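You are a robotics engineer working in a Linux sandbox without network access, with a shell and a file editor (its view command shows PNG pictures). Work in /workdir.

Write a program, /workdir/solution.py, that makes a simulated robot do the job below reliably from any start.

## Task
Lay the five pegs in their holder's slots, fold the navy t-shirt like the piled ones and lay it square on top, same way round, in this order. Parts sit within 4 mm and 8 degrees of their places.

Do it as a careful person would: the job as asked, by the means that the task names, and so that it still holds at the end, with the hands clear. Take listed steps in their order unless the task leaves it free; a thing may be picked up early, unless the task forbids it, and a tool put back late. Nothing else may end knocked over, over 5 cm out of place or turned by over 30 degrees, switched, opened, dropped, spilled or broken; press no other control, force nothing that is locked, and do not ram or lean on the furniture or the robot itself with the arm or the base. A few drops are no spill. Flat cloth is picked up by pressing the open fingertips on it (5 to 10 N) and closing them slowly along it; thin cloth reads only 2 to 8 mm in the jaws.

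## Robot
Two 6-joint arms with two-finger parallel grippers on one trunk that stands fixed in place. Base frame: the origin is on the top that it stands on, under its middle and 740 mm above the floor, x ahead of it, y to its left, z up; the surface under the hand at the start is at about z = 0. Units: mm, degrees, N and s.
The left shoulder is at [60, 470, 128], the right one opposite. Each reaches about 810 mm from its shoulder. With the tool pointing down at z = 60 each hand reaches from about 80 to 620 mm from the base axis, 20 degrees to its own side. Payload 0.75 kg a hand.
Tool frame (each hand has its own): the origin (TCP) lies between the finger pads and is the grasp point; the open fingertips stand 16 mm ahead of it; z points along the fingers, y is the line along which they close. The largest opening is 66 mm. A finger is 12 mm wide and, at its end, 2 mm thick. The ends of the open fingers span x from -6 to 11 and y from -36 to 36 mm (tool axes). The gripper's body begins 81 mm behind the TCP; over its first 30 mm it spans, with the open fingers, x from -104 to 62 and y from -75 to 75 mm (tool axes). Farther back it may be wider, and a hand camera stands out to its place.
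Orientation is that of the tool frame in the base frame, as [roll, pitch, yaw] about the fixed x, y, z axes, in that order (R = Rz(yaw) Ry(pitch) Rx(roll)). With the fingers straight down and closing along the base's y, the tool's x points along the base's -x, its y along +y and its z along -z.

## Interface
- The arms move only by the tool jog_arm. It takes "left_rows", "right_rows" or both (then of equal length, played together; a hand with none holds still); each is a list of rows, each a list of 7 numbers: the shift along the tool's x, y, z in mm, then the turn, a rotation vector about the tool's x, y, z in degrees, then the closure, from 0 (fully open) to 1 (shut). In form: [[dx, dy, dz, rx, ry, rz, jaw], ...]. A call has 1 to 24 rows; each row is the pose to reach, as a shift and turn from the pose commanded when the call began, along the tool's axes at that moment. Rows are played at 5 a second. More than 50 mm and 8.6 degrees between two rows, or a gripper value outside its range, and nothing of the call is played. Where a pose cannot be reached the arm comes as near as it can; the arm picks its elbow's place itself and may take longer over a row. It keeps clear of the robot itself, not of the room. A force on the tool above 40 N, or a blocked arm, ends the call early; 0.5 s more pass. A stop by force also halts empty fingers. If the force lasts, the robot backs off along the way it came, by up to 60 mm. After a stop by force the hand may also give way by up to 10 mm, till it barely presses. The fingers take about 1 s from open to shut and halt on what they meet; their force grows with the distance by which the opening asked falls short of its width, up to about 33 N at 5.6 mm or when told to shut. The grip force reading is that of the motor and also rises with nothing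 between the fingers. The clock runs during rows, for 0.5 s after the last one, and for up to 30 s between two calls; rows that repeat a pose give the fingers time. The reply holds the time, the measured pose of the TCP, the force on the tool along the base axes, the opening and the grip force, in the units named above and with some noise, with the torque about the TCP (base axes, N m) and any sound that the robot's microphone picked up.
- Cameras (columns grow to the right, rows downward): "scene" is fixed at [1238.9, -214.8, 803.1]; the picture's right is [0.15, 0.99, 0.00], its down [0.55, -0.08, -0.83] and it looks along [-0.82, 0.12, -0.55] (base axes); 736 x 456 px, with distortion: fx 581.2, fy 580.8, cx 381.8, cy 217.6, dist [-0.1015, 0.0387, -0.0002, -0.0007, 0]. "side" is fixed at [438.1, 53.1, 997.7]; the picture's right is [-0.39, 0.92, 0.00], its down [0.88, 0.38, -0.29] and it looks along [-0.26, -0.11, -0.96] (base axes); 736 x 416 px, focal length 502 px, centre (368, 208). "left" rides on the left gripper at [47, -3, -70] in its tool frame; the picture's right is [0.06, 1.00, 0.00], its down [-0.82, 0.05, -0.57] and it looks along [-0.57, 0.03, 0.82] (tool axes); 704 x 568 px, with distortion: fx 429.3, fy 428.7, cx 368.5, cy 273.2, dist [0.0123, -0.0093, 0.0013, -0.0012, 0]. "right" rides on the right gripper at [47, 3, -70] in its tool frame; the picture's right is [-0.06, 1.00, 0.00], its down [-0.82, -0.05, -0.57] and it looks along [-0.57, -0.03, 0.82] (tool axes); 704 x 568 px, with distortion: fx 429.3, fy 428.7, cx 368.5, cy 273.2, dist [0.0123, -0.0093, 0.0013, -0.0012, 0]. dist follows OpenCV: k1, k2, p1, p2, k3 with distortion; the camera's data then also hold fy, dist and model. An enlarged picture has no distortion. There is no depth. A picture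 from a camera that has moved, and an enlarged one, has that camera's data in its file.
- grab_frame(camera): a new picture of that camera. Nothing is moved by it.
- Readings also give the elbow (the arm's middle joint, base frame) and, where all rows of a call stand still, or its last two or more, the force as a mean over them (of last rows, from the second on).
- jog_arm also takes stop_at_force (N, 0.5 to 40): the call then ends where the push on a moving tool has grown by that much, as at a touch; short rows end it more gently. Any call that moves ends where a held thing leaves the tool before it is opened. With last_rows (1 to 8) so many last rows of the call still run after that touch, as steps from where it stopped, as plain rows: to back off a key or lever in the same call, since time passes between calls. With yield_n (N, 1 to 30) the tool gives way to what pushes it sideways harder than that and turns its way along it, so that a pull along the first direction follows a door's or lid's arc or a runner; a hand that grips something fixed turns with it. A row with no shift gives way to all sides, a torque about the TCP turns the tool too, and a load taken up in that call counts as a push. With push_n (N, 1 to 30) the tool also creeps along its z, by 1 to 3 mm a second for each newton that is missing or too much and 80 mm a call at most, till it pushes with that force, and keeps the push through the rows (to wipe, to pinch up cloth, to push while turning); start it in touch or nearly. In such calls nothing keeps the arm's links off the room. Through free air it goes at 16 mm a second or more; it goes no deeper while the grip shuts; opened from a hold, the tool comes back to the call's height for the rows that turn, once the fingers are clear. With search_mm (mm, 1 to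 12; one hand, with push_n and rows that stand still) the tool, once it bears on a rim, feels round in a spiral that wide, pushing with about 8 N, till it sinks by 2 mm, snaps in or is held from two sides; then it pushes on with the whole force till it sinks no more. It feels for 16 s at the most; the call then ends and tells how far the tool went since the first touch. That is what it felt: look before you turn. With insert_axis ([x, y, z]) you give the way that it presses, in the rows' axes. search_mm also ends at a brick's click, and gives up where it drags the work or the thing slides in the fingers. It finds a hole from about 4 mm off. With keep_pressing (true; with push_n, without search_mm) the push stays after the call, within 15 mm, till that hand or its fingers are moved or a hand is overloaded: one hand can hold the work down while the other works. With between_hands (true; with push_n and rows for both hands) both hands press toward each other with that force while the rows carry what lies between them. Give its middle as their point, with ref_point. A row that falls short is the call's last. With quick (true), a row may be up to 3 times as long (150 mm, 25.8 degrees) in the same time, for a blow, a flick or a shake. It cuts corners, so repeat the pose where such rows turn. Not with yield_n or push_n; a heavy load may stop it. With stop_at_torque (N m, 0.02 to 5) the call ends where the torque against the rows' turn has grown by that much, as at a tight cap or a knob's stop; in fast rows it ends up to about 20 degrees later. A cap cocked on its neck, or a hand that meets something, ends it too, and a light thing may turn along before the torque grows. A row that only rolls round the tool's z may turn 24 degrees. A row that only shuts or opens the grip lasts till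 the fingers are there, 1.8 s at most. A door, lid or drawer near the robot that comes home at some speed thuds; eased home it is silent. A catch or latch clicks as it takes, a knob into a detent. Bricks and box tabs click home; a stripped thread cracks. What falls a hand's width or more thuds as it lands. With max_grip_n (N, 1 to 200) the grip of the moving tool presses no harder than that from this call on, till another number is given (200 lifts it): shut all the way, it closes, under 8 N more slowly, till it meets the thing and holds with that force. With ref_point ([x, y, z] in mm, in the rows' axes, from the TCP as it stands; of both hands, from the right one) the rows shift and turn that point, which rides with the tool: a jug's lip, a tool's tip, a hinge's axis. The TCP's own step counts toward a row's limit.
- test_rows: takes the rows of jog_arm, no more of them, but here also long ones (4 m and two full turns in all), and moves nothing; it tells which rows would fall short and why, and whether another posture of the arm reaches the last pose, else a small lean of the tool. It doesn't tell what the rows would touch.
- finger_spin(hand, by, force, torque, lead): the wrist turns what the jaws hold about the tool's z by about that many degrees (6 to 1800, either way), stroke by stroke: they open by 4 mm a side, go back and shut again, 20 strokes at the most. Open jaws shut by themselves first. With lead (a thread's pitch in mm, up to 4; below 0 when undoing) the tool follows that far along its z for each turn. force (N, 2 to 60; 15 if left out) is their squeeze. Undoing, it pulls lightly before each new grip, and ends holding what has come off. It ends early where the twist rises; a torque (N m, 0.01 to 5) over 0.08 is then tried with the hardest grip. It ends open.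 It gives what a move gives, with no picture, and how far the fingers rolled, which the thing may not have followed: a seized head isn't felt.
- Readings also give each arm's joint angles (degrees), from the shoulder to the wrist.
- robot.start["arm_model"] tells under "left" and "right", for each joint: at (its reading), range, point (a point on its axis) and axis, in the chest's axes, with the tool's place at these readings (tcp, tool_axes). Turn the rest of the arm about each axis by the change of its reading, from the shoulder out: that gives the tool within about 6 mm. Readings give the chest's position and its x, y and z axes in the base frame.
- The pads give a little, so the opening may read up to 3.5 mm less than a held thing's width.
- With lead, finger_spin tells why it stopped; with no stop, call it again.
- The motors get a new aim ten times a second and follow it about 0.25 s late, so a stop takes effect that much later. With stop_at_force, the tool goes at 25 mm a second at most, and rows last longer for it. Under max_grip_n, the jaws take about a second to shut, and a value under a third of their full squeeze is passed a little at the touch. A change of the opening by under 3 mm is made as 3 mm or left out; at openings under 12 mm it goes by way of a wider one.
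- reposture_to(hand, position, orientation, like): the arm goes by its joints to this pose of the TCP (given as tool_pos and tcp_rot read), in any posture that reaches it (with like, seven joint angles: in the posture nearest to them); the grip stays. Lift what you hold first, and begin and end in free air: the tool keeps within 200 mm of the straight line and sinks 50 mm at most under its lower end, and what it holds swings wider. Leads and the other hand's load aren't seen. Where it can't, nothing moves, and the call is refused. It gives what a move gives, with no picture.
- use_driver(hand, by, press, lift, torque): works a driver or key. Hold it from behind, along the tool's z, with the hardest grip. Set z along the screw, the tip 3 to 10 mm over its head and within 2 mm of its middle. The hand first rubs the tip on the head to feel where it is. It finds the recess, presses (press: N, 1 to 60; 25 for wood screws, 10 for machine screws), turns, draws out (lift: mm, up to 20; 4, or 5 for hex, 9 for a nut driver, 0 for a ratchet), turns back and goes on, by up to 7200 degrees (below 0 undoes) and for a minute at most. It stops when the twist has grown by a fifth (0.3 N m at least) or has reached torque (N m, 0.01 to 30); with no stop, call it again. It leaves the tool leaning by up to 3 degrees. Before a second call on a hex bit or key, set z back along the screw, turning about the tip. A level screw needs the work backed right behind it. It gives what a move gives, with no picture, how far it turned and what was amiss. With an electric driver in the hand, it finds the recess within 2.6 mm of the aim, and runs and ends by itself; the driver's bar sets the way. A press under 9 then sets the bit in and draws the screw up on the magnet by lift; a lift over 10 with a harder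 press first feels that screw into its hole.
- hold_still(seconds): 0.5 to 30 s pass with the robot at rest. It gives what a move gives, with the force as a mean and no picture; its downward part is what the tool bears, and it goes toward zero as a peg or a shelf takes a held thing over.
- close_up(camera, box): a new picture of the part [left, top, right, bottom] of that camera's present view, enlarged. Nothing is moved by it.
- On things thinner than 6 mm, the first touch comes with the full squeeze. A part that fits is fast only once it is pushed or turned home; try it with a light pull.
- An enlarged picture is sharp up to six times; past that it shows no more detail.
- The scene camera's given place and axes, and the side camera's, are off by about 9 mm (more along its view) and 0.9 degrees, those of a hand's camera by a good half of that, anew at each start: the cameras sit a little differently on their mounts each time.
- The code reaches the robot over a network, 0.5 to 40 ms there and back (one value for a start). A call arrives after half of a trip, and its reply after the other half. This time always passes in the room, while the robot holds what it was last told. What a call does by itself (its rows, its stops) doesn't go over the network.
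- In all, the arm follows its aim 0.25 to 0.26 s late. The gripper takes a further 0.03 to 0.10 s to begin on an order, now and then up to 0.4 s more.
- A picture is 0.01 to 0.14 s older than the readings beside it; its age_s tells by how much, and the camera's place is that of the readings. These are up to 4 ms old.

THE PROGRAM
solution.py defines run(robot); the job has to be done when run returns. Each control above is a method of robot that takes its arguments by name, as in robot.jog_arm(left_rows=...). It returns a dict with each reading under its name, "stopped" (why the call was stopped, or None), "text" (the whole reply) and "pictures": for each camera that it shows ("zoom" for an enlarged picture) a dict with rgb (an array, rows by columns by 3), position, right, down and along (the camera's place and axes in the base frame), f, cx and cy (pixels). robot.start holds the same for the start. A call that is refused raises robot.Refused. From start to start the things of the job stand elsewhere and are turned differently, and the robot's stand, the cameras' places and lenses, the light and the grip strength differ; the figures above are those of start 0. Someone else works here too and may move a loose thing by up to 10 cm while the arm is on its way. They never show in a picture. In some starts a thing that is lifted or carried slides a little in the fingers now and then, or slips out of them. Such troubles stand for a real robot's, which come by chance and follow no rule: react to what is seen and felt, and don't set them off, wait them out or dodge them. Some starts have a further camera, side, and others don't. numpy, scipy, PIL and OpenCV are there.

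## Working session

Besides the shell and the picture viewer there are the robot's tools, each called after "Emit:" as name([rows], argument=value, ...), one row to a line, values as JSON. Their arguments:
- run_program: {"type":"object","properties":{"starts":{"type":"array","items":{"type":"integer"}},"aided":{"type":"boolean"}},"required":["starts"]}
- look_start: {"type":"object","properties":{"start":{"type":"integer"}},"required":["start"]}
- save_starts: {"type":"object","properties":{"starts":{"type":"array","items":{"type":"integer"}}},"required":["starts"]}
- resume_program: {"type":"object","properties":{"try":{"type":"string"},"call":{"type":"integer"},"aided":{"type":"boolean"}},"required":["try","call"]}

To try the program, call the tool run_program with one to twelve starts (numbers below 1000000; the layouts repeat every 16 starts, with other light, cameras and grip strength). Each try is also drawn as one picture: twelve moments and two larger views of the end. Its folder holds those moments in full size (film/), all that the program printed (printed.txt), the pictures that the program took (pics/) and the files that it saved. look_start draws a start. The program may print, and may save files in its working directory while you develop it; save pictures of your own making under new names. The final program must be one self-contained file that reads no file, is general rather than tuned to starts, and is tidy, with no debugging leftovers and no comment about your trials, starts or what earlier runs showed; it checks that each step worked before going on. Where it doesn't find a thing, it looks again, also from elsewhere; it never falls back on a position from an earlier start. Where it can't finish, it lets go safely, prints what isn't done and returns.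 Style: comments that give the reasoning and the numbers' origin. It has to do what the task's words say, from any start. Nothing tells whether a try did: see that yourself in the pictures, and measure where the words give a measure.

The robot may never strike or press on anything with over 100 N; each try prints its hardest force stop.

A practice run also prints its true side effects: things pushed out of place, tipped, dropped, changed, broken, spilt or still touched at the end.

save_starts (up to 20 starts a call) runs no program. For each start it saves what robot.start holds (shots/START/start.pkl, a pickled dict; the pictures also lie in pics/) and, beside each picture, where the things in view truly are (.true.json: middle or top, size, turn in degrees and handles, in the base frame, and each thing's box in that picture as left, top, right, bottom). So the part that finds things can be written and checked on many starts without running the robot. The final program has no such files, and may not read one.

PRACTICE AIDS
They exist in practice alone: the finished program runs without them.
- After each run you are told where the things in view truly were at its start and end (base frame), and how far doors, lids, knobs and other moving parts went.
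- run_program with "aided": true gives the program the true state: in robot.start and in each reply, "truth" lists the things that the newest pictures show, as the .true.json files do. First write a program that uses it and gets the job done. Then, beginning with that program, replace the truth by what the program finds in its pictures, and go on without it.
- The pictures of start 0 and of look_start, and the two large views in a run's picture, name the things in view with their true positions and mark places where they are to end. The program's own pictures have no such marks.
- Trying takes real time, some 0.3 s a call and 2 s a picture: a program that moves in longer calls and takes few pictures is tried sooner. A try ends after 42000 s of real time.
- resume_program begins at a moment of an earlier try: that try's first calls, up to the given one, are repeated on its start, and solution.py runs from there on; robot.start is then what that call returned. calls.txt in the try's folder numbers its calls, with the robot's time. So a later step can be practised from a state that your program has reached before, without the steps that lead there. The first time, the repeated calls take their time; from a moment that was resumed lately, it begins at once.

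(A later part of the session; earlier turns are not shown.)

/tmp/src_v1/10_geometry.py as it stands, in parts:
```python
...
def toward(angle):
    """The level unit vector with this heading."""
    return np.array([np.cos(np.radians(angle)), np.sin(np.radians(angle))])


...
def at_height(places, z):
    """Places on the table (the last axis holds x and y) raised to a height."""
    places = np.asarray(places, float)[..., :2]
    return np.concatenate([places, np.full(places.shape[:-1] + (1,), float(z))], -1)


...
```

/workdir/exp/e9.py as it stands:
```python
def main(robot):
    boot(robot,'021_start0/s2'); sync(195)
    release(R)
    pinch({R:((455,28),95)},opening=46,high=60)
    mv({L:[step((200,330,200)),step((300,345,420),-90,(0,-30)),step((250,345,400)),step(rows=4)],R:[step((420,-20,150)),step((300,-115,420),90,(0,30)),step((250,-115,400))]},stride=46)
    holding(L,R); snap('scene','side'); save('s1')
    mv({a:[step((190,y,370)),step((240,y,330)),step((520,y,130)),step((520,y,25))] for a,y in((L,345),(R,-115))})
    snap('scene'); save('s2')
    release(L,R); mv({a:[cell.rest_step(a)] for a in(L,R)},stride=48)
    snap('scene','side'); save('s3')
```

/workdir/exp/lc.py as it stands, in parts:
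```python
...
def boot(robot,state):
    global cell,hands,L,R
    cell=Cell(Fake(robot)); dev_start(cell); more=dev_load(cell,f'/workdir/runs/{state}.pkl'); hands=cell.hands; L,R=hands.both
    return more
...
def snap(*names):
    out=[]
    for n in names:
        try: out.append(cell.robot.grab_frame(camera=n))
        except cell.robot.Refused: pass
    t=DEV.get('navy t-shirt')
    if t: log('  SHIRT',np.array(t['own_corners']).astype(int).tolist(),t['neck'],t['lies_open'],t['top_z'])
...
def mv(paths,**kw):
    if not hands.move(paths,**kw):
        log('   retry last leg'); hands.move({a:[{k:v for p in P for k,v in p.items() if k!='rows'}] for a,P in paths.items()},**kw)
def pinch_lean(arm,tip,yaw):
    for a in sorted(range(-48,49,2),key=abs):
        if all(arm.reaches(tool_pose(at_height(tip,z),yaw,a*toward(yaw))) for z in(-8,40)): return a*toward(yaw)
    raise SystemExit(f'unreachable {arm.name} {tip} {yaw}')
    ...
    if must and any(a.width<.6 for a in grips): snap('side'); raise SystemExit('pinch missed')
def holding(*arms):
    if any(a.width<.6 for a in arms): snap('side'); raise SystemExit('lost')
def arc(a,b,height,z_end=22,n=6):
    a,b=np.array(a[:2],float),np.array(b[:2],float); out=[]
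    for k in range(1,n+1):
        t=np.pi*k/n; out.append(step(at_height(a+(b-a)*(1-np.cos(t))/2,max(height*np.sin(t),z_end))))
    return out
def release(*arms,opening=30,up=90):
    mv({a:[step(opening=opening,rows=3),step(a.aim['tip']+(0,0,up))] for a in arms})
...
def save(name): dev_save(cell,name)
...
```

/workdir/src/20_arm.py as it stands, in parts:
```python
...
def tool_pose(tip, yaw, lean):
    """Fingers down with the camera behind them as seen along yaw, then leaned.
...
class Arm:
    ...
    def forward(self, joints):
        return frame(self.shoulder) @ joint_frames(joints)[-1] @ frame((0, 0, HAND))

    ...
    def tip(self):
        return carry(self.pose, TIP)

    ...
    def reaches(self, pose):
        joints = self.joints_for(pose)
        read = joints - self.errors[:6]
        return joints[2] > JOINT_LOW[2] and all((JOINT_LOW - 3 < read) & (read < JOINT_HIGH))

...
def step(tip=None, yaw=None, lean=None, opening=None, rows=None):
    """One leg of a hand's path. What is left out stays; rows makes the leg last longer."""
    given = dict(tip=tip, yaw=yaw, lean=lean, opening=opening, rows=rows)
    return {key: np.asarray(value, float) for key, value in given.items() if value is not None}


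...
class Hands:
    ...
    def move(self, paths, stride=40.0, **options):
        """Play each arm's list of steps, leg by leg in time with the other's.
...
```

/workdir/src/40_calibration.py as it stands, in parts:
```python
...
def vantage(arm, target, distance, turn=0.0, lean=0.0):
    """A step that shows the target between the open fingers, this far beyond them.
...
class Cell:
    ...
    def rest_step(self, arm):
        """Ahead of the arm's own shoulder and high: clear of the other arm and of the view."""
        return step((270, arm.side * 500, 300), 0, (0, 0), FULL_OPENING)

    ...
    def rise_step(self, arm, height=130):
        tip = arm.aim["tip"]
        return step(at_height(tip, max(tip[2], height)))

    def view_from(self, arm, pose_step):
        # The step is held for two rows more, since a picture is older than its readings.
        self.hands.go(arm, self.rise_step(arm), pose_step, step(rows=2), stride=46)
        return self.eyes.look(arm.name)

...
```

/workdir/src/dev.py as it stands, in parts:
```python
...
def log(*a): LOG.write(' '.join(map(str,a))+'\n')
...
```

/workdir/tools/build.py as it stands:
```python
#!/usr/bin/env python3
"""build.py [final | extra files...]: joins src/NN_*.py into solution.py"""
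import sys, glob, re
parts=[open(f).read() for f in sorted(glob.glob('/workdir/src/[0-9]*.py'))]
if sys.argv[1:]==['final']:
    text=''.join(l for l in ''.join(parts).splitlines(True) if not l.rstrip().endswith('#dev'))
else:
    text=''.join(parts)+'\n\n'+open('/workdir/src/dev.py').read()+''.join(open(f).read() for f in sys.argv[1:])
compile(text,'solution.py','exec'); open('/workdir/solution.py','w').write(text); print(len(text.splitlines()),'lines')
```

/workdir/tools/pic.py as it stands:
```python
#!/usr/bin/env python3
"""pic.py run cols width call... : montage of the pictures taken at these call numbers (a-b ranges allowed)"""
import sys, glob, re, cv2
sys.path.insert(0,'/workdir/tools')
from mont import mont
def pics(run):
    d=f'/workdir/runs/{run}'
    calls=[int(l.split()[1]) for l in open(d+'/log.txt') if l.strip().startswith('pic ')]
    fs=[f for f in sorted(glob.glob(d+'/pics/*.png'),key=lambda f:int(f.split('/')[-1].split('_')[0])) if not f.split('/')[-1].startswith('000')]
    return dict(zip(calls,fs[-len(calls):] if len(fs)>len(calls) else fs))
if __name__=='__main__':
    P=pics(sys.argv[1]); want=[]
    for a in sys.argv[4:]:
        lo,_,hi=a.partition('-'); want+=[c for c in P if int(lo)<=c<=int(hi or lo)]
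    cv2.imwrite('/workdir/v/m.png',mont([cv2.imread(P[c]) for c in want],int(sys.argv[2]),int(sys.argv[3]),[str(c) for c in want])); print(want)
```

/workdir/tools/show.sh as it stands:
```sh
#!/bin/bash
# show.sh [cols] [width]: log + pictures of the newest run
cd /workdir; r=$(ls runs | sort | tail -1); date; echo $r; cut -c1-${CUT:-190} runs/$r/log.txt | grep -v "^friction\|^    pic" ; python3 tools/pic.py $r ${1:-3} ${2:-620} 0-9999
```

View /workdir/v/m.png

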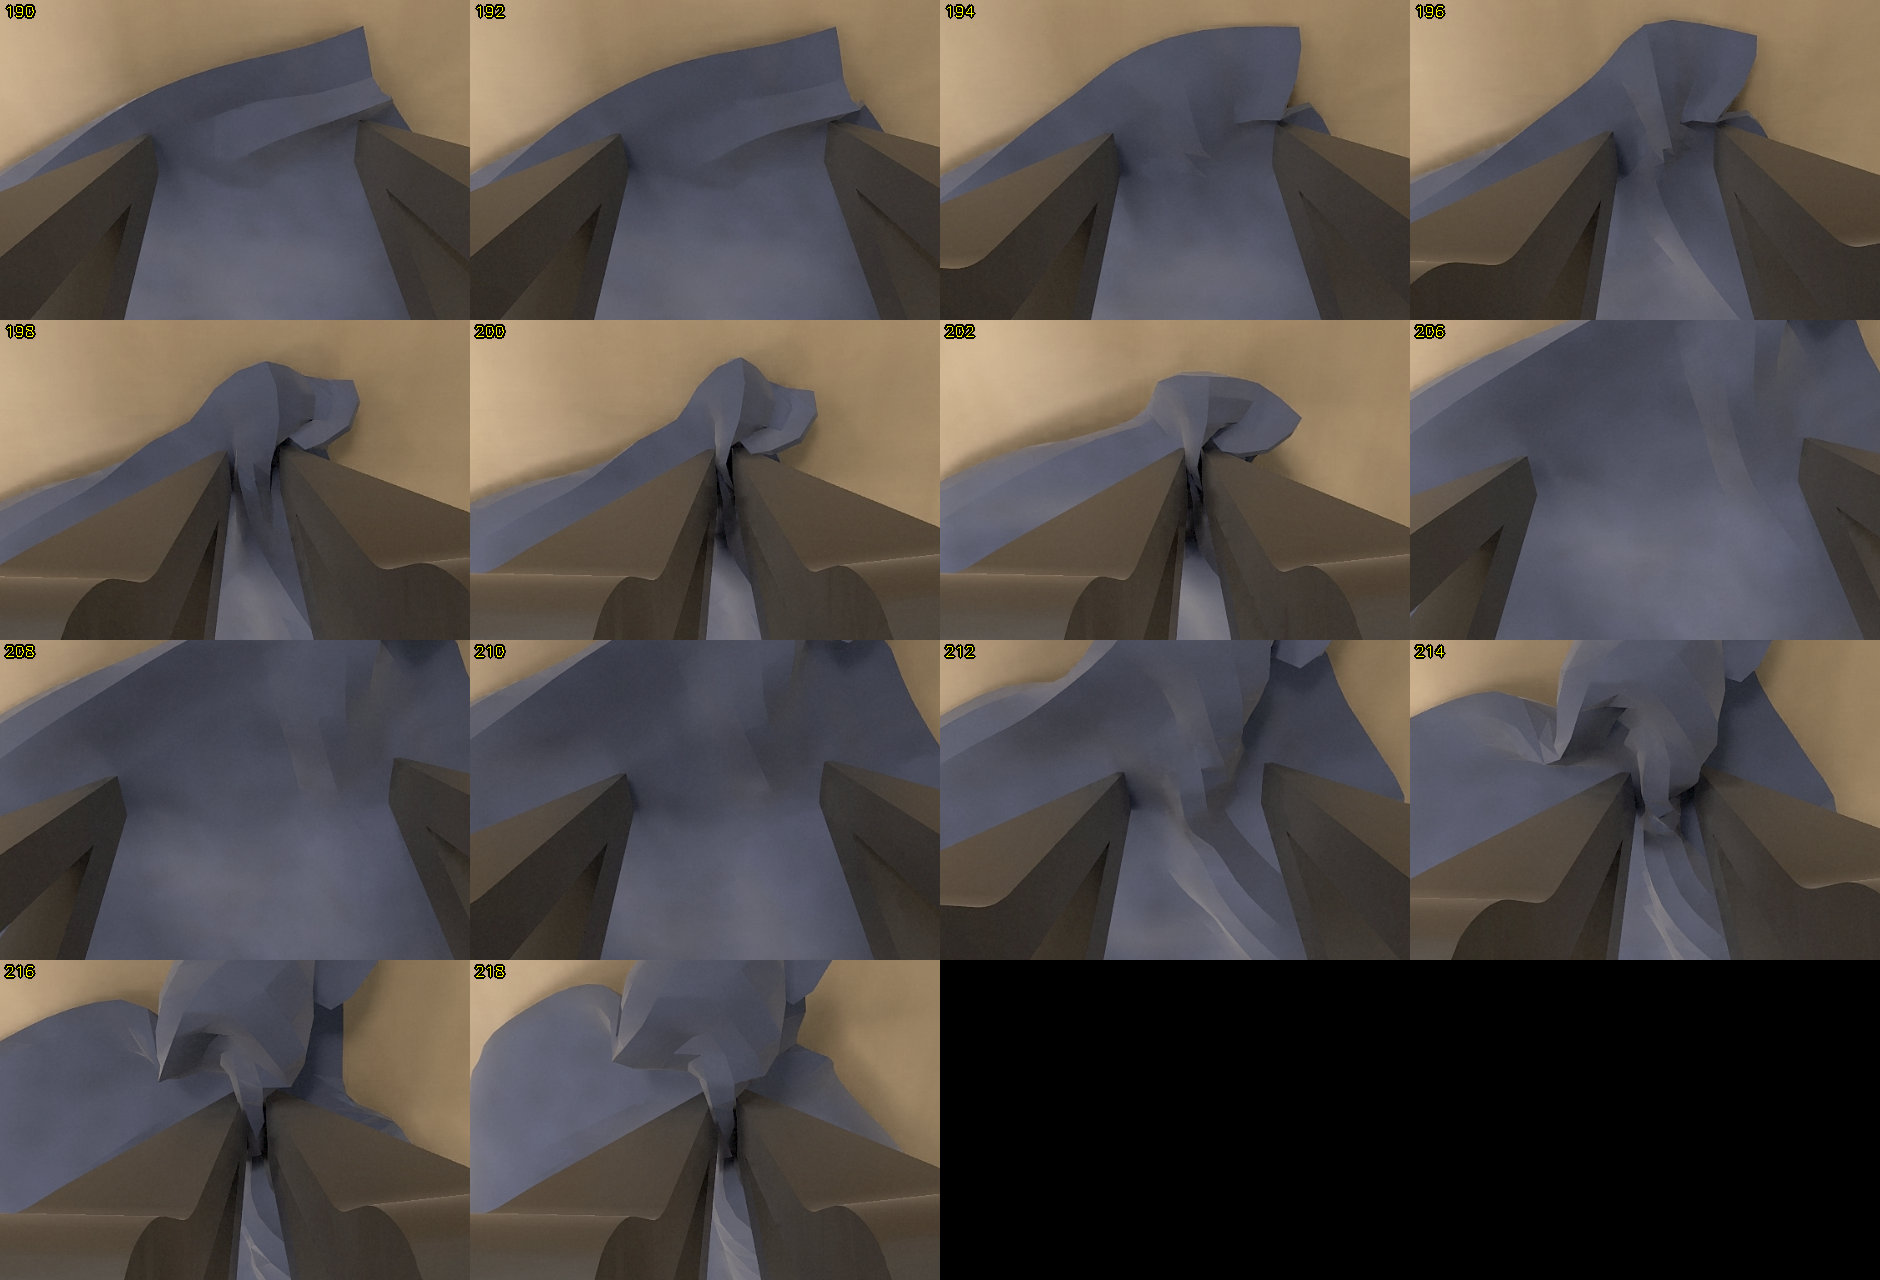

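```bash
cd /workdir
python3 - <<'EOF'
s=open('/workdir/exp/lc.py').read()
a=s.index('def pinch_lean'); b=s.index('def holding')
s=s[:a]+'''def pinch_lean(arm,tip,yaw,want=25):
    for a in sorted(range(-38,49,2),key=lambda a:abs(abs(a)-want)+(6 if a<0 else 0)):
        if all(arm.reaches(tool_pose(at_height(tip,z),yaw,a*toward(yaw))) for z in(-8,40)): return a*toward(yaw)
    raise SystemExit(f'unreachable {arm.name} {tip} {yaw}')
def pinch(grips,opening=46,press=7,z=0,high=100,must=True,want=25,least=2):
    """grips: {arm:(place,yaw)}"""
    for k in range(3):
        mv({a:[cell.rise_step(a,high),step(at_height(p,high),yaw,pinch_lean(a,p,yaw,want),opening),step(at_height(p,z+16))] for a,(p,yaw) in grips.items()},stride=46)
        mv({a:[step(at_height(p,z+7))] for a,(p,yaw) in grips.items()})
        t=hands.clock
        hands.move({a:[step(rows=2),step(opening=17,rows=3),step(opening=0)] for a in grips},push_n=press)
        for a in grips: a.command=a.forward(a.joints); a.aim=dict(a.aim,tip=a.tip)
        if any(a.aim['opening']>1 for a in grips): mv({a:[step(opening=0,rows=2)] for a in grips})
        log('PINCH',k,round(hands.clock-t,1),[(a.name,a.width,a.tip,a.tip[:2]-grips[a][0][:2],round(float(a.aim['lean']@toward(a.aim['yaw'])))) for a in grips])
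        grips={a:(np.array(p[:2])+5*toward(yaw),yaw) for a,(p,yaw) in grips.items() if a.width<least}
        if not grips or not must: return
        mv({a:[step(a.aim['tip']+(0,0,6),opening=opening,rows=3)] for a in grips}); high=z+30; opening+=6
    snap('side'); raise SystemExit('pinch missed')
'''+s[b:]
open('/workdir/exp/lc.py','w').write(s)
EOF
sed -i 's/pinch({R:((455,28),95)}/pinch({R:((452,32),95)}/' exp/e9.py; python3 tools/build.py exp/lc.py exp/e9.py
```

```text
1510 lines
```

Emit:
resume_program(try="021_start0", call=195, aided=true)

```text
start 0: the program ran to its end; ended at 353 s after 17 calls; force stops 0; side effects: none; picture: runs/025_start0/film.png
truly, at the start (base frame, mm): peg holder middle [325.0, -342.0, 8.0], turned -177.0 degrees; line peg middle [430.0, 59.0, 8.0], turned 112.0 degrees; line peg middle [368.0, -62.0, 8.0], turned 111.0 degrees; line peg middle [438.0, -167.0, 8.0], turned -122.0 degrees; line peg middle [212.0, 54.0, 8.0], turned -133.0 degrees; line peg middle [240.0, -16.0, 8.0], turned 10.0 degrees; navy t-shirt middle [371.0, 252.0, 26.0], its own corners (two of the hem, then the upper outer ends) [[427.0, 272.0, 6.0], [398.0, 227.0, 2.0], [363.0, 286.0, 1.0], [363.0, 106.0, 7.0]], the middle of its top edge [329.0, 216.0, 2.0], 20% lying open
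truly, at the end (base frame, mm): peg holder middle [322.0, -343.0, 8.0], turned -178.0 degrees; line peg middle [319.0, -274.0, 14.0], turned 1.0 degrees; line peg middle [322.0, -377.0, 14.0], turned 2.0 degrees; line peg middle [324.0, -408.0, 14.0], turned 179.0 degrees; line peg middle [322.0, -309.0, 14.0], turned -178.0 degrees; line peg middle [321.0, -344.0, 14.0], turned 2.0 degrees; navy t-shirt middle [452.0, 95.0, 6.0], its own corners (two of the hem, then the upper outer ends) [[226.0, 248.0, 10.0], [233.0, -89.0, 12.0], [516.0, -128.0, 8.0], [524.0, 366.0, 13.0]], the middle of its top edge [577.0, 108.0, -48.0], 73% lying open; piled t-shirt middle [412.0, 508.0, 31.0], turned 94.0 degrees; piled t-shirt middle [399.0, 513.0, 10.0], turned 91.0 degrees
```

```bash
cd /workdir && tools/show.sh 3 620
```

```text
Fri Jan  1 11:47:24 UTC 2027
025_start0
    t=322.4 w=35 #196 n=6 r tip=[ 167.6 -144.9  142. ] miss=[-2.7  1.8  3.8] F=[-0.3  0.  -2.3] w=29.7
    t=325.7 w=52 #197 n=11 r tip=[445.3  32.4  17.4] miss=[-6.7  0.4  1.4] F=[1.3 1.4 1.8] w=46.5
    t=326.4 w=55 #198 n=1 r tip=[447.3  33.5  11.5] miss=[-4.7  1.5  4.5] F=[-4.4 -4.4  1.8] w=46.5
    t=333.4 w=97 #199 n=6 r tip=[453.4  45.4   4.7] miss=[ 1.4 13.4 -2.3] F=[ 0.5 -2.   8.8] w=0.0
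PINCH 0 7.0 [('right', 0.0, array([453.4,  45.4,   4.7]), array([ 1.4, 13.4]), 24)]
    t=334.5 w=104 #200 n=3 r tip=[445.8  49.5  11.6] miss=[-7.6  4.1  0.9] F=[-4.5 -4.9 -1.5] w=46.5
    t=335.7 w=109 #201 n=3 r tip=[440.3  43.1   5.2] miss=[-11.3   6.1 -10.8] F=[-0.3  0.6  2.7] w=52.5
    t=336.4 w=113 #202 n=1 r tip=[441.3  43.9   5.3] miss=[-10.2   7.   -1.7] F=[5.1 5.7 1.7] w=52.1
    t=339.4 w=132 #203 n=6 r tip=[448.7  53.    4.8] miss=[-2.9 16.  -2.2] F=[-4.8 -5.8  7.3] w=3.5
PINCH 1 3.0 [('right', 3.5, array([448.7,  53. ,   4.8]), array([-2.9, 16. ]), 24)]
    t=343.8 w=168 #204 n=19 l tip=[252.9 343.2 398.3] miss=[ 2.9 -1.8 -1.7] F=[ 2.  -0.8  2.3] w=3.1
    t=343.8 w=168 #204 n=19 r tip=[ 249.8 -108.6  393.9] miss=[-0.2  6.4 -6.1] F=[3.9 3.1 3.3] w=3.1
  SHIRT [[282, 240, 40], [259, -84, 51], [256, -128, 381], [256, 362, 391]] [300.0, 109.0, 291.0] 0.18 412.0
SAVED s1 after call 206
    t=347.6 w=199 #207 n=16 l tip=[520.2 345.   21. ] miss=[ 0.2  0.  -4. ] F=[ 1.4 -0.2  0.9] w=3.1
    t=347.6 w=199 #207 n=16 r tip=[ 514.2 -109.3   21.3] miss=[-5.8  5.7 -3.7] F=[ 0.3 -0.2  1. ] w=3.1
  SHIRT [[226, 248, 10], [233, -89, 12], [518, -128, 8], [523, 364, 13]] [582.0, 108.0, -45.0] 0.73 36.0
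SAVED s2 after call 208
    t=349.9 w=216 #209 n=6 l tip=[518.8 344.3 110.8] miss=[-1.2 -0.7 -4.2] F=[ 0.5 -0.8 -1.5] w=30.1
    t=349.9 w=216 #209 n=6 r tip=[ 516.2 -109.2  109. ] miss=[-3.8  5.8 -6. ] F=[-0.1  0.1 -2. ] w=30.1
    t=353.2 w=220 #210 n=14 l tip=[268.7 495.8 296.4] miss=[-1.3 -4.2 -3.6] F=[-0.6  0.9 -1.7] w=63.3
    t=353.2 w=220 #210 n=14 r tip=[ 267.1 -496.4  301. ] miss=[-2.9  3.6  1. ] F=[-0.2  0.6 -2.2] w=65.8
  SHIRT [[226, 248, 10], [233, -89, 12], [516, -128, 8], [524, 366, 13]] [577.0, 108.0, -48.0] 0.73 38.0
SAVED s3 after call 212
[205, 206, 208, 211, 212]
```

View /workdir/v/m.png

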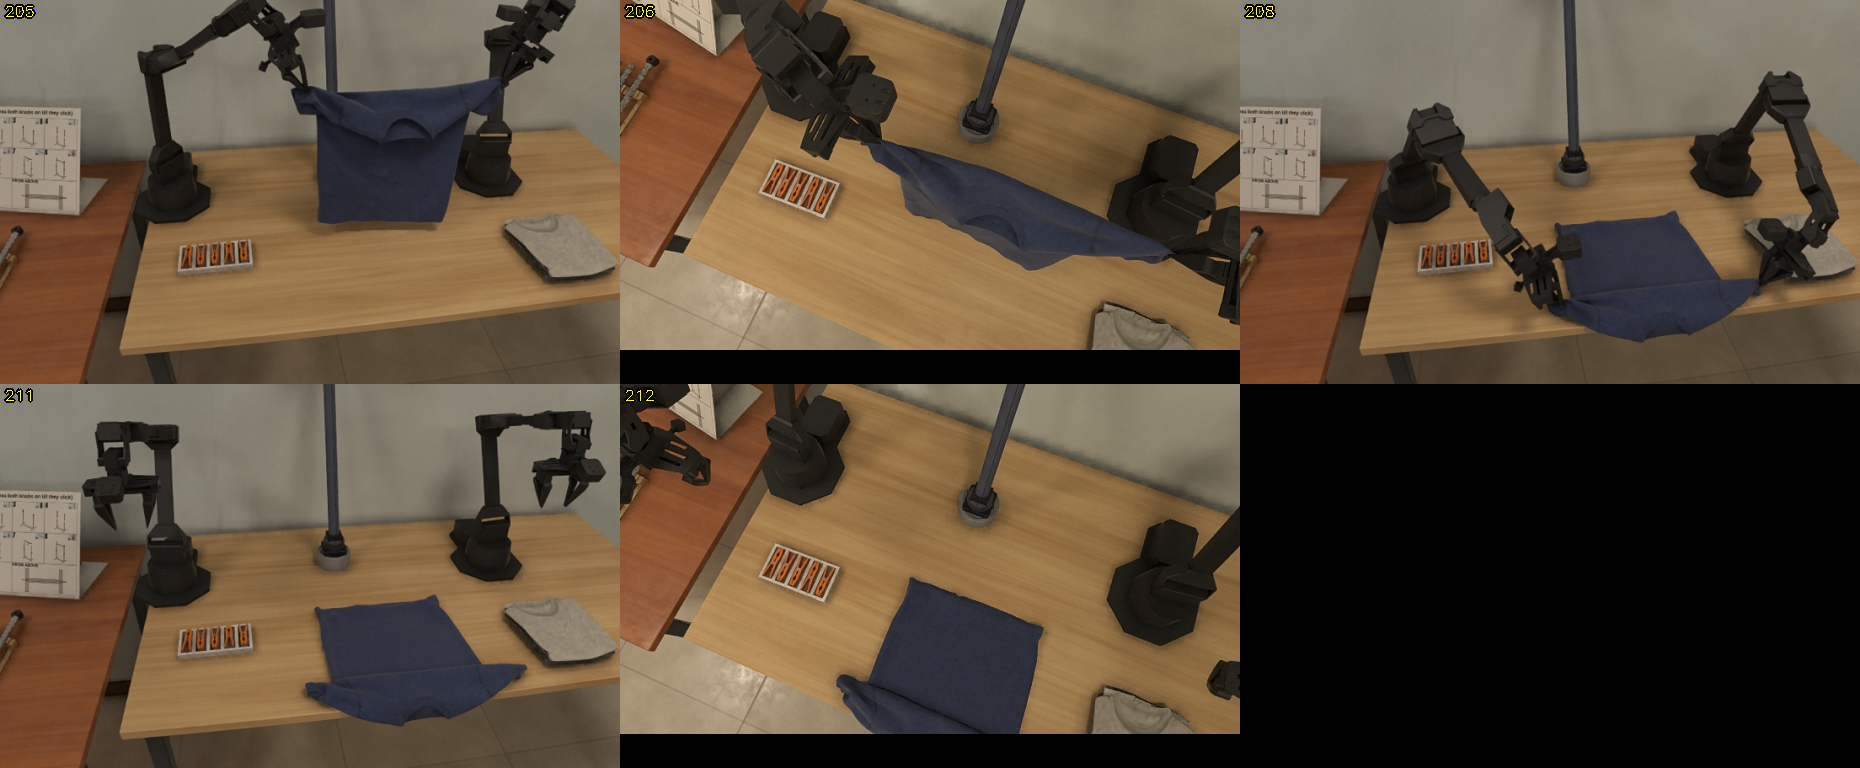

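```bash
cd /workdir
cat > exp/e11.py <<'EOF'
def main(robot):
    boot(robot,'025_start0/s3')
    pinch({L:((256,222),-90),R:((262,-63),90)},opening=44,high=80)
    yl,yr=L.tip[1]+3,R.tip[1]-3
    mv({a:[step((250,y,70)),step((200,y,130)),step((125,y,60)),step((122,y,12))] for a,y in((L,yl),(R,yr))},stride=30)
    holding(L,R); snap('scene'); save('s1')
    release(L,R,opening=44); mv({a:[cell.rest_step(a)] for a in(L,R)},stride=48)
    snap('scene','side'); save('s2')
EOF
python3 tools/build.py exp/lc.py exp/e11.py
```

```text
1508 lines
```

Emit:
resume_program(try="025_start0", call=212, aided=true)

```text
start 0: the program ran to its end; ended at 373 s after 9 calls; force stops 0; side effects: none; picture: runs/026_start0/film.png
truly, at the start (base frame, mm): peg holder middle [325.0, -342.0, 8.0], turned -177.0 degrees; line peg middle [430.0, 59.0, 8.0], turned 112.0 degrees; line peg middle [368.0, -62.0, 8.0], turned 111.0 degrees; line peg middle [438.0, -167.0, 8.0], turned -122.0 degrees; line peg middle [212.0, 54.0, 8.0], turned -133.0 degrees; line peg middle [240.0, -16.0, 8.0], turned 10.0 degrees; navy t-shirt middle [371.0, 252.0, 26.0], its own corners (two of the hem, then the upper outer ends) [[427.0, 272.0, 6.0], [398.0, 227.0, 2.0], [363.0, 286.0, 1.0], [363.0, 106.0, 7.0]], the middle of its top edge [329.0, 216.0, 2.0], 20% lying open
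truly, at the end (base frame, mm): peg holder middle [322.0, -343.0, 8.0], turned -178.0 degrees; line peg middle [319.0, -274.0, 14.0], turned 1.0 degrees; line peg middle [322.0, -377.0, 14.0], turned 2.0 degrees; line peg middle [324.0, -408.0, 14.0], turned 179.0 degrees; line peg middle [322.0, -309.0, 14.0], turned -178.0 degrees; line peg middle [321.0, -344.0, 14.0], turned 2.0 degrees; navy t-shirt middle [330.0, 86.0, 4.0], its own corners (two of the hem, then the upper outer ends) [[82.0, 250.0, 3.0], [96.0, -84.0, 4.0], [441.0, -165.0, 1.0], [448.0, 351.0, 1.0]], the middle of its top edge [549.0, 87.0, 2.0], 93% lying open; piled t-shirt middle [412.0, 508.0, 31.0], turned 94.0 degrees; piled t-shirt middle [399.0, 513.0, 10.0], turned 91.0 degrees
```

```bash
cd /workdir && tools/show.sh 3 620; BOX=0,660,-250,550 RES=0.9 python3 tools/top.py $(ls runs | tail -1) s2 2 219-300
```

```text
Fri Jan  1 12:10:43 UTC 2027
026_start0
    t=357.2 w=338 #213 n=16 l tip=[255.7 219.4  12. ] miss=[-0.3 -2.6 -4. ] F=[ 0.1 -0.5  1.6] w=43.8
    t=357.2 w=338 #213 n=16 r tip=[256.  -61.3  13.5] miss=[-6.   1.7 -2.5] F=[0.4 0.2 1.4] w=43.0
    t=357.9 w=344 #214 n=1 l tip=[256.3 217.6   5.2] miss=[ 0.3 -4.4 -1.8] F=[-1.4  1.8 11.7] w=43.8
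    t=357.9 w=344 #214 n=1 r tip=[257.  -60.7   5.2] miss=[-5.   2.3 -1.8] F=[-0.5 -0.6  2.2] w=43.0
    t=365.1 w=407 #215 n=6 l tip=[258.9 214.9   5.5] miss=[ 2.9 -7.1 -1.5] F=[-1.3  2.6  9. ] w=4.9
    t=365.1 w=407 #215 n=6 r tip=[259.2 -50.7   4.5] miss=[-2.8 12.3 -2.5] F=[-1.1 -3.2  8. ] w=3.8
PINCH 0 7.2 [('left', 4.9, array([258.9, 214.9,   5.5]), array([ 2.9, -7.1]), 24), ('right', 3.8, array([259.2, -50.7,   4.5]), array([-2.8, 12.3]), 24)]
    t=368.0 w=427 #216 n=12 l tip=[120.8 220.5  10.3] miss=[-1.2  2.5 -1.7] F=[0.6 0.  2.1] w=4.5
    t=368.0 w=427 #216 n=12 r tip=[119.6 -52.8   8.1] miss=[-2.4  0.9 -3.9] F=[0.6 0.5 2. ] w=3.8
  SHIRT [[101, 249, 7], [106, -78, 13], [441, -165, 1], [448, 351, 1]] [549.0, 87.0, 2.0] 0.92 28.0
SAVED s1 after call 217
    t=370.1 w=439 #218 n=6 l tip=[122.3 219.7 102.1] miss=[0.3 1.8 0.1] F=[ 0.9  0.  -1.9] w=44.1
    t=370.1 w=439 #218 n=6 r tip=[120.4 -53.7 100. ] miss=[-1.6  0.  -2. ] F=[ 0.4 -0.1 -0.8] w=43.8
    t=373.2 w=441 #219 n=13 l tip=[272.2 500.  298.6] miss=[ 2.2  0.  -1.4] F=[-2.3 -0.2 -3. ] w=64.0
    t=373.2 w=441 #219 n=13 r tip=[ 271.8 -498.8  295.3] miss=[ 1.8  1.2 -4.7] F=[-1.1  0.5 -2.7] w=66.1
  SHIRT [[82, 250, 3], [96, -84, 4], [441, -165, 1], [448, 351, 1]] [549.0, 87.0, 2.0] 0.93 24.0
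SAVED s2 after call 221
[217, 220, 221]
[220, 221]
```

View /workdir/v/m.png

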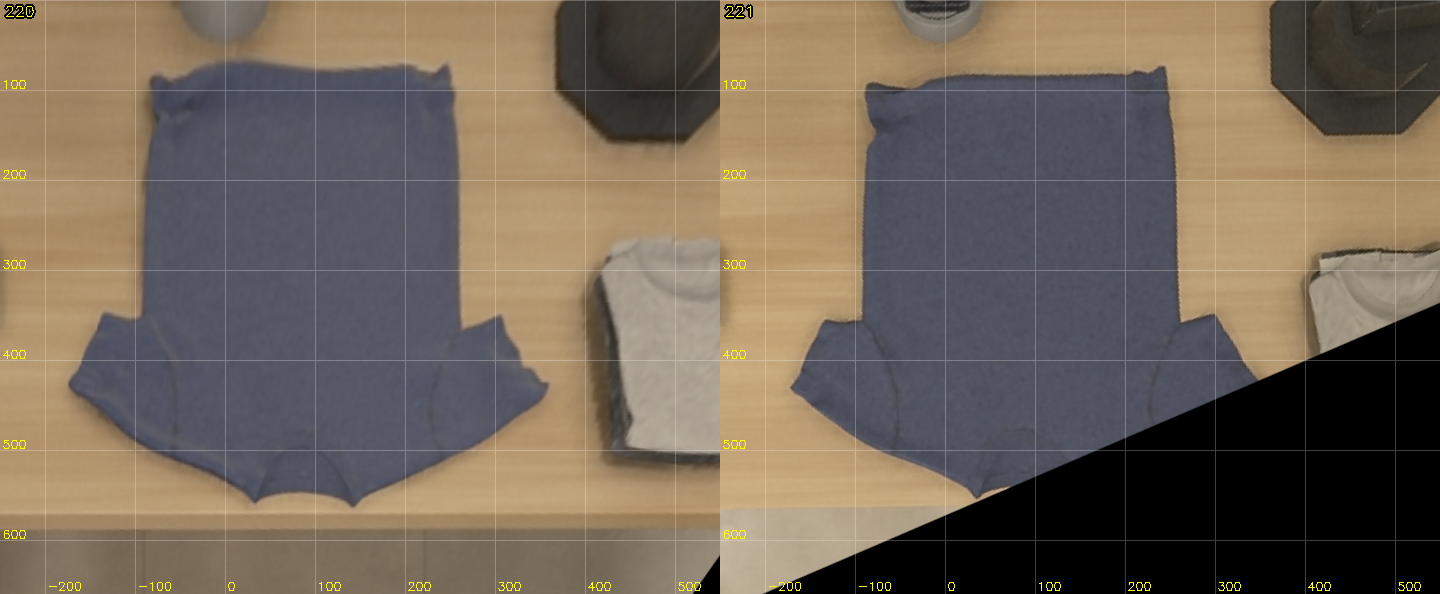

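```bash
cd /workdir
cat > exp/e12.py <<'EOF'
def fold(arm,p,q,yaw,height,z_end=14,**kw):
    pinch({arm:(p,yaw)},high=60,**kw); a=arm.tip[:2]; q=np.array(q,float); q=q+(p-a)*(-1,1)
    mv({arm:arc(a,q,height,z_end)},stride=25); log('FOLD',a,q,arm.tip,arm.width)
    release(arm,opening=44,up=70)
def main(robot):
    boot(robot,'026_start0/s2')
    cell.view_from(L,vantage(L,(520,84),170))
    mv({L:[cell.rest_step(L)]},stride=48)
    fold(R,np.array((400,-135.)),(400,89),90,85)
    mv({R:[step((250,-250,150))]},stride=48); snap('scene')
    fold(L,np.array((400,303.)),(400,79),-90,85)
    mv({L:[step((250,400,150))]},stride=48); snap('scene')
    fold(R,np.array((128,-82.)),(128,46),90,50)
    mv({R:[step((250,-250,150))]},stride=48)
    fold(L,np.array((125,242.)),(125,130),-90,50)
    mv({a:[cell.rest_step(a)] for a in(L,R)},stride=48)
    snap('scene','side'); save('s1')
EOF
python3 tools/build.py exp/lc.py exp/e12.py
```

```text
1517 lines
```

Emit:
resume_program(try="026_start0", call=221, aided=true)

```text
start 0: the program ran to its end; ended at 452 s after 43 calls; force stops 0; side effects: none; picture: runs/027_start0/film.png
truly, at the start (base frame, mm): peg holder middle [325.0, -342.0, 8.0], turned -177.0 degrees; line peg middle [430.0, 59.0, 8.0], turned 112.0 degrees; line peg middle [368.0, -62.0, 8.0], turned 111.0 degrees; line peg middle [438.0, -167.0, 8.0], turned -122.0 degrees; line peg middle [212.0, 54.0, 8.0], turned -133.0 degrees; line peg middle [240.0, -16.0, 8.0], turned 10.0 degrees; navy t-shirt middle [371.0, 252.0, 26.0], its own corners (two of the hem, then the upper outer ends) [[427.0, 272.0, 6.0], [398.0, 227.0, 2.0], [363.0, 286.0, 1.0], [363.0, 106.0, 7.0]], the middle of its top edge [329.0, 216.0, 2.0],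 20% lying open
truly, at the end (base frame, mm): peg holder middle [322.0, -343.0, 8.0], turned -178.0 degrees; line peg middle [319.0, -274.0, 14.0], turned 1.0 degrees; line peg middle [322.0, -377.0, 14.0], turned 2.0 degrees; line peg middle [324.0, -408.0, 14.0], turned 179.0 degrees; line peg middle [322.0, -309.0, 14.0], turned -178.0 degrees; line peg middle [321.0, -344.0, 14.0], turned 2.0 degrees; navy t-shirt middle [333.0, 81.0, 9.0], its own corners (two of the hem, then the upper outer ends) [[129.0, 146.0, 25.0], [127.0, 40.0, 30.0], [390.0, 23.0, 17.0], [379.0, 132.0, 17.0]], the middle of its top edge [550.0, 88.0, 2.0], 47% lying open; piled t-shirt middle [412.0, 508.0, 31.0], turned 94.0 degrees; piled t-shirt middle [399.0, 513.0, 10.0], turned 91.0 degrees
```

```bash
cd /workdir && tools/show.sh 3 620; cp v/m.png v/a.png; BOX=0,660,-250,400 RES=0.8 python3 tools/top.py $(ls runs | tail -1) s1 4 225-300
```

```text
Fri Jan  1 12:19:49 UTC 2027
027_start0
    t=376.5 w=100 #222 n=13 l tip=[459.1 132.1 148.6] miss=[-2.3 -1.  -2.7] F=[-7.3  5.2 -2.8] w=64.0
    t=379.2 w=103 #224 n=10 l tip=[272.2 497.4 299. ] miss=[ 2.2 -2.6 -1. ] F=[-0.1 -0.4 -2.3] w=64.0
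    t=383.0 w=106 #225 n=16 r tip=[ 396.4 -131.1   11.9] miss=[-3.6  3.9 -4.1] F=[0.6 0.  1.4] w=45.8
    t=383.7 w=110 #226 n=1 r tip=[ 397.2 -130.2    5.6] miss=[-2.8  4.8 -1.4] F=[-0.8 -0.5  4.2] w=45.8
    t=386.5 w=124 #227 n=6 r tip=[ 403.8 -125.6    5. ] miss=[ 3.8  9.4 -2. ] F=[-3.2 -3.4  9.7] w=3.5
PINCH 0 2.8 [('right', 3.5, array([ 403.8, -125.6,    5. ]), array([3.8, 9.4]), 24)]
    t=389.8 w=150 #228 n=14 r tip=[399.   82.3  14.4] miss=[-4.8  2.7  0.4] F=[-3.5 -7.8 -0.2] w=3.5
FOLD [ 403.8 -125.6] [403.8  79.6] [399.   82.3  14.4] 3.5
    t=391.7 w=163 #229 n=5 r tip=[396.8  81.1  76.9] miss=[-7.   1.5 -7.1] F=[-0.3  0.1 -2.1] w=44.1
    t=393.9 w=166 #230 n=8 r tip=[ 248.1 -246.7  147.7] miss=[-1.9  3.3 -2.3] F=[1.2 2.6 0.7] w=44.1
  SHIRT [[82, 248, 3], [147, -92, 7], [392, 39, 22], [448, 351, 1]] [549.0, 88.0, 2.0] 0.74 42.0
    t=397.7 w=170 #232 n=16 l tip=[397.6 301.   11.9] miss=[-2.4 -2.  -4.1] F=[ 0.6 -0.8  1.6] w=46.2
    t=398.5 w=176 #233 n=1 l tip=[398.4 301.    5.6] miss=[-1.6 -2.  -1.4] F=[-1.4  0.5  7.8] w=46.2
    t=401.2 w=196 #234 n=6 l tip=[402.  298.1   5.5] miss=[ 2.  -4.9 -1.5] F=[-2.2  1.5 10.5] w=3.5
PINCH 0 2.7 [('left', 3.5, array([402. , 298.1,   5.5]), array([ 2. , -4.9]), 24)]
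    t=405.0 w=225 #235 n=16 l tip=[400.6  86.5  13. ] miss=[-1.3  2.6 -1. ] F=[-3.9  4.1  2.8] w=3.5
FOLD [402.  298.1] [402.   83.9] [400.6  86.5  13. ] 3.5
    t=406.8 w=242 #236 n=5 l tip=[399.6  87.1  79.2] miss=[-2.3  3.2 -4.8] F=[-0.5 -0.2 -2.5] w=44.1
    t=408.9 w=244 #237 n=8 l tip=[249.4 398.3 148.6] miss=[-0.6 -1.7 -1.4] F=[3.  0.3 1.5] w=44.1
  SHIRT [[138, 243, 4], [145, -91, 8], [392, 31, 17], [379, 132, 17]] [550.0, 88.0, 2.0] 0.52 42.0
    t=411.3 w=247 #239 n=9 r tip=[125.2 -80.4  11.5] miss=[-2.8  1.6 -4.5] F=[0.3 0.1 1.2] w=47.2
    t=412.1 w=253 #240 n=1 r tip=[125.2 -80.1   3.6] miss=[-2.8  1.9 -3.4] F=[-0.3  0.5  3.5] w=47.2
    t=414.7 w=272 #241 n=6 r tip=[126.6 -73.4   3.1] miss=[-1.4  8.6 -3.9] F=[-0.5 -3.6  9. ] w=1.8
PINCH 0 2.6 [('right', 1.8, array([126.6, -73.4,   3.1]), array([-1.4,  8.6]), 24)]
    t=415.8 w=279 #242 n=3 r tip=[124.8 -70.9   7.4] miss=[-1.8  2.5 -1.7] F=[ 0.6  0.5 -2.7] w=46.5
    t=417.0 w=283 #243 n=3 r tip=[123.1 -74.4  15. ] miss=[-4.9  2.6 -1. ] F=[0.  1.1 1.9] w=52.5
    t=417.7 w=286 #244 n=1 r tip=[125.2 -73.3   5. ] miss=[-2.8  3.7 -2. ] F=[0.  0.  2.5] w=52.5
    t=420.5 w=301 #245 n=6 r tip=[127.1 -64.9   3.3] miss=[-0.9 12.1 -3.7] F=[ 0.7 -4.3  6.7] w=3.1
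PINCH 1 2.8 [('right', 3.1, array([127.1, -64.9,   3.3]), array([-0.9, 12.1]), 24)]
    t=422.6 w=316 #246 n=8 r tip=[126.2  35.3  14. ] miss=[-0.9  6.5  0. ] F=[-0.2 -3.6  0.6] w=3.1
FOLD [127.1 -64.9] [127.1  28.9] [126.2  35.3  14. ] 3.1
    t=424.4 w=327 #247 n=5 r tip=[125.3  34.1  82.1] miss=[-1.8  5.2 -1.9] F=[ 0.1 -0.6 -1.9] w=43.8
    t=426.3 w=329 #248 n=7 r tip=[ 246.5 -247.4  149.4] miss=[-3.5  2.6 -0.6] F=[1.7 2.7 1. ] w=43.8
    t=428.4 w=330 #249 n=8 l tip=[123.2 243.4  14.9] miss=[-1.8  1.4 -1.1] F=[ 1.3 -1.   1.5] w=46.9
    t=429.2 w=332 #250 n=1 l tip=[124.7 245.1   4.1] miss=[-0.3  3.1 -2.9] F=[ 0.3 -0.8  1.6] w=46.9
    t=432.3 w=350 #251 n=6 l tip=[123.6 241.1   2.6] miss=[-1.4 -0.9 -4.4] F=[-0.1 15.4 20.2] w=0.0
PINCH 0 3.1 [('left', 0.0, array([123.6, 241.1,   2.6]), array([-1.4, -0.9]), 24)]
    t=433.5 w=358 #252 n=3 l tip=[125.  239.2   8.1] miss=[ 1.4 -1.9 -0.6] F=[-0.6  0.5 -2.6] w=46.2
    t=434.6 w=359 #253 n=3 l tip=[124.8 237.1  16.9] miss=[-0.2  0.1  0.9] F=[-0.8 -1.2  3.6] w=52.1
    t=435.7 w=361 #254 n=1 l tip=[126.6 237.7   6.3] miss=[ 1.6  0.7 -0.7] F=[ 0.5 -0.6  1.2] w=52.1
    t=438.8 w=381 #255 n=6 l tip=[126.4 233.7   4. ] miss=[ 1.4 -3.3 -3. ] F=[-1.4  4.4  6.6] w=1.8
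PINCH 1 3.1 [('left', 1.8, array([126.4, 233.7,   4. ]), array([ 1.4, -3.3]), 24)]
    t=440.0 w=386 #256 n=3 l tip=[126.9 230.6  11.3] miss=[ 0.5 -3.1  1.4] F=[ 0.1  0.5 -2.4] w=52.1
    t=441.1 w=387 #257 n=3 l tip=[127.4 230.1  14.1] miss=[ 2.4 -1.9 -1.9] F=[0.7 0.5 1.8] w=58.1
    t=441.9 w=388 #258 n=1 l tip=[126.6 230.3   4.6] miss=[ 1.6 -1.7 -2.4] F=[-0.6 -0.5  1.4] w=58.1
    t=445.6 w=410 #259 n=6 l tip=[128.  225.2   4.1] miss=[ 3.  -6.8 -2.9] F=[-0.5  3.   6.5] w=2.4
PINCH 2 3.7 [('left', 2.4, array([128. , 225.2,   4.1]), array([ 3. , -6.8]), 24)]
    t=447.4 w=425 #260 n=6 l tip=[128.1 145.   13. ] miss=[ 0.1 -1.8 -1. ] F=[-1.   3.4  1. ] w=2.4
FOLD [128.  225.2] [128.  146.8] [128.1 145.   13. ] 2.4
    t=449.1 w=439 #261 n=5 l tip=[129.6 144.9  84.1] miss=[ 1.6 -1.9  0.1] F=[ 0.3  0.  -3.5] w=44.4
    t=452.3 w=444 #262 n=13 l tip=[266.  500.8 297.4] miss=[-4.   0.8 -2.6] F=[-2.6 -0.8 -2.6] w=64.4
    t=452.3 w=444 #262 n=13 r tip=[ 269.5 -498.2  299.2] miss=[-0.5  1.8 -0.8] F=[-2.  -0.4 -3. ] w=66.1
  SHIRT [[129, 146, 25], [127, 40, 30], [390, 23, 17], [379, 132, 17]] [550.0, 88.0, 2.0] 0.47 41.0
SAVED s1 after call 264
[223, 231, 238, 263, 264]
[231, 238, 263, 264]
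```

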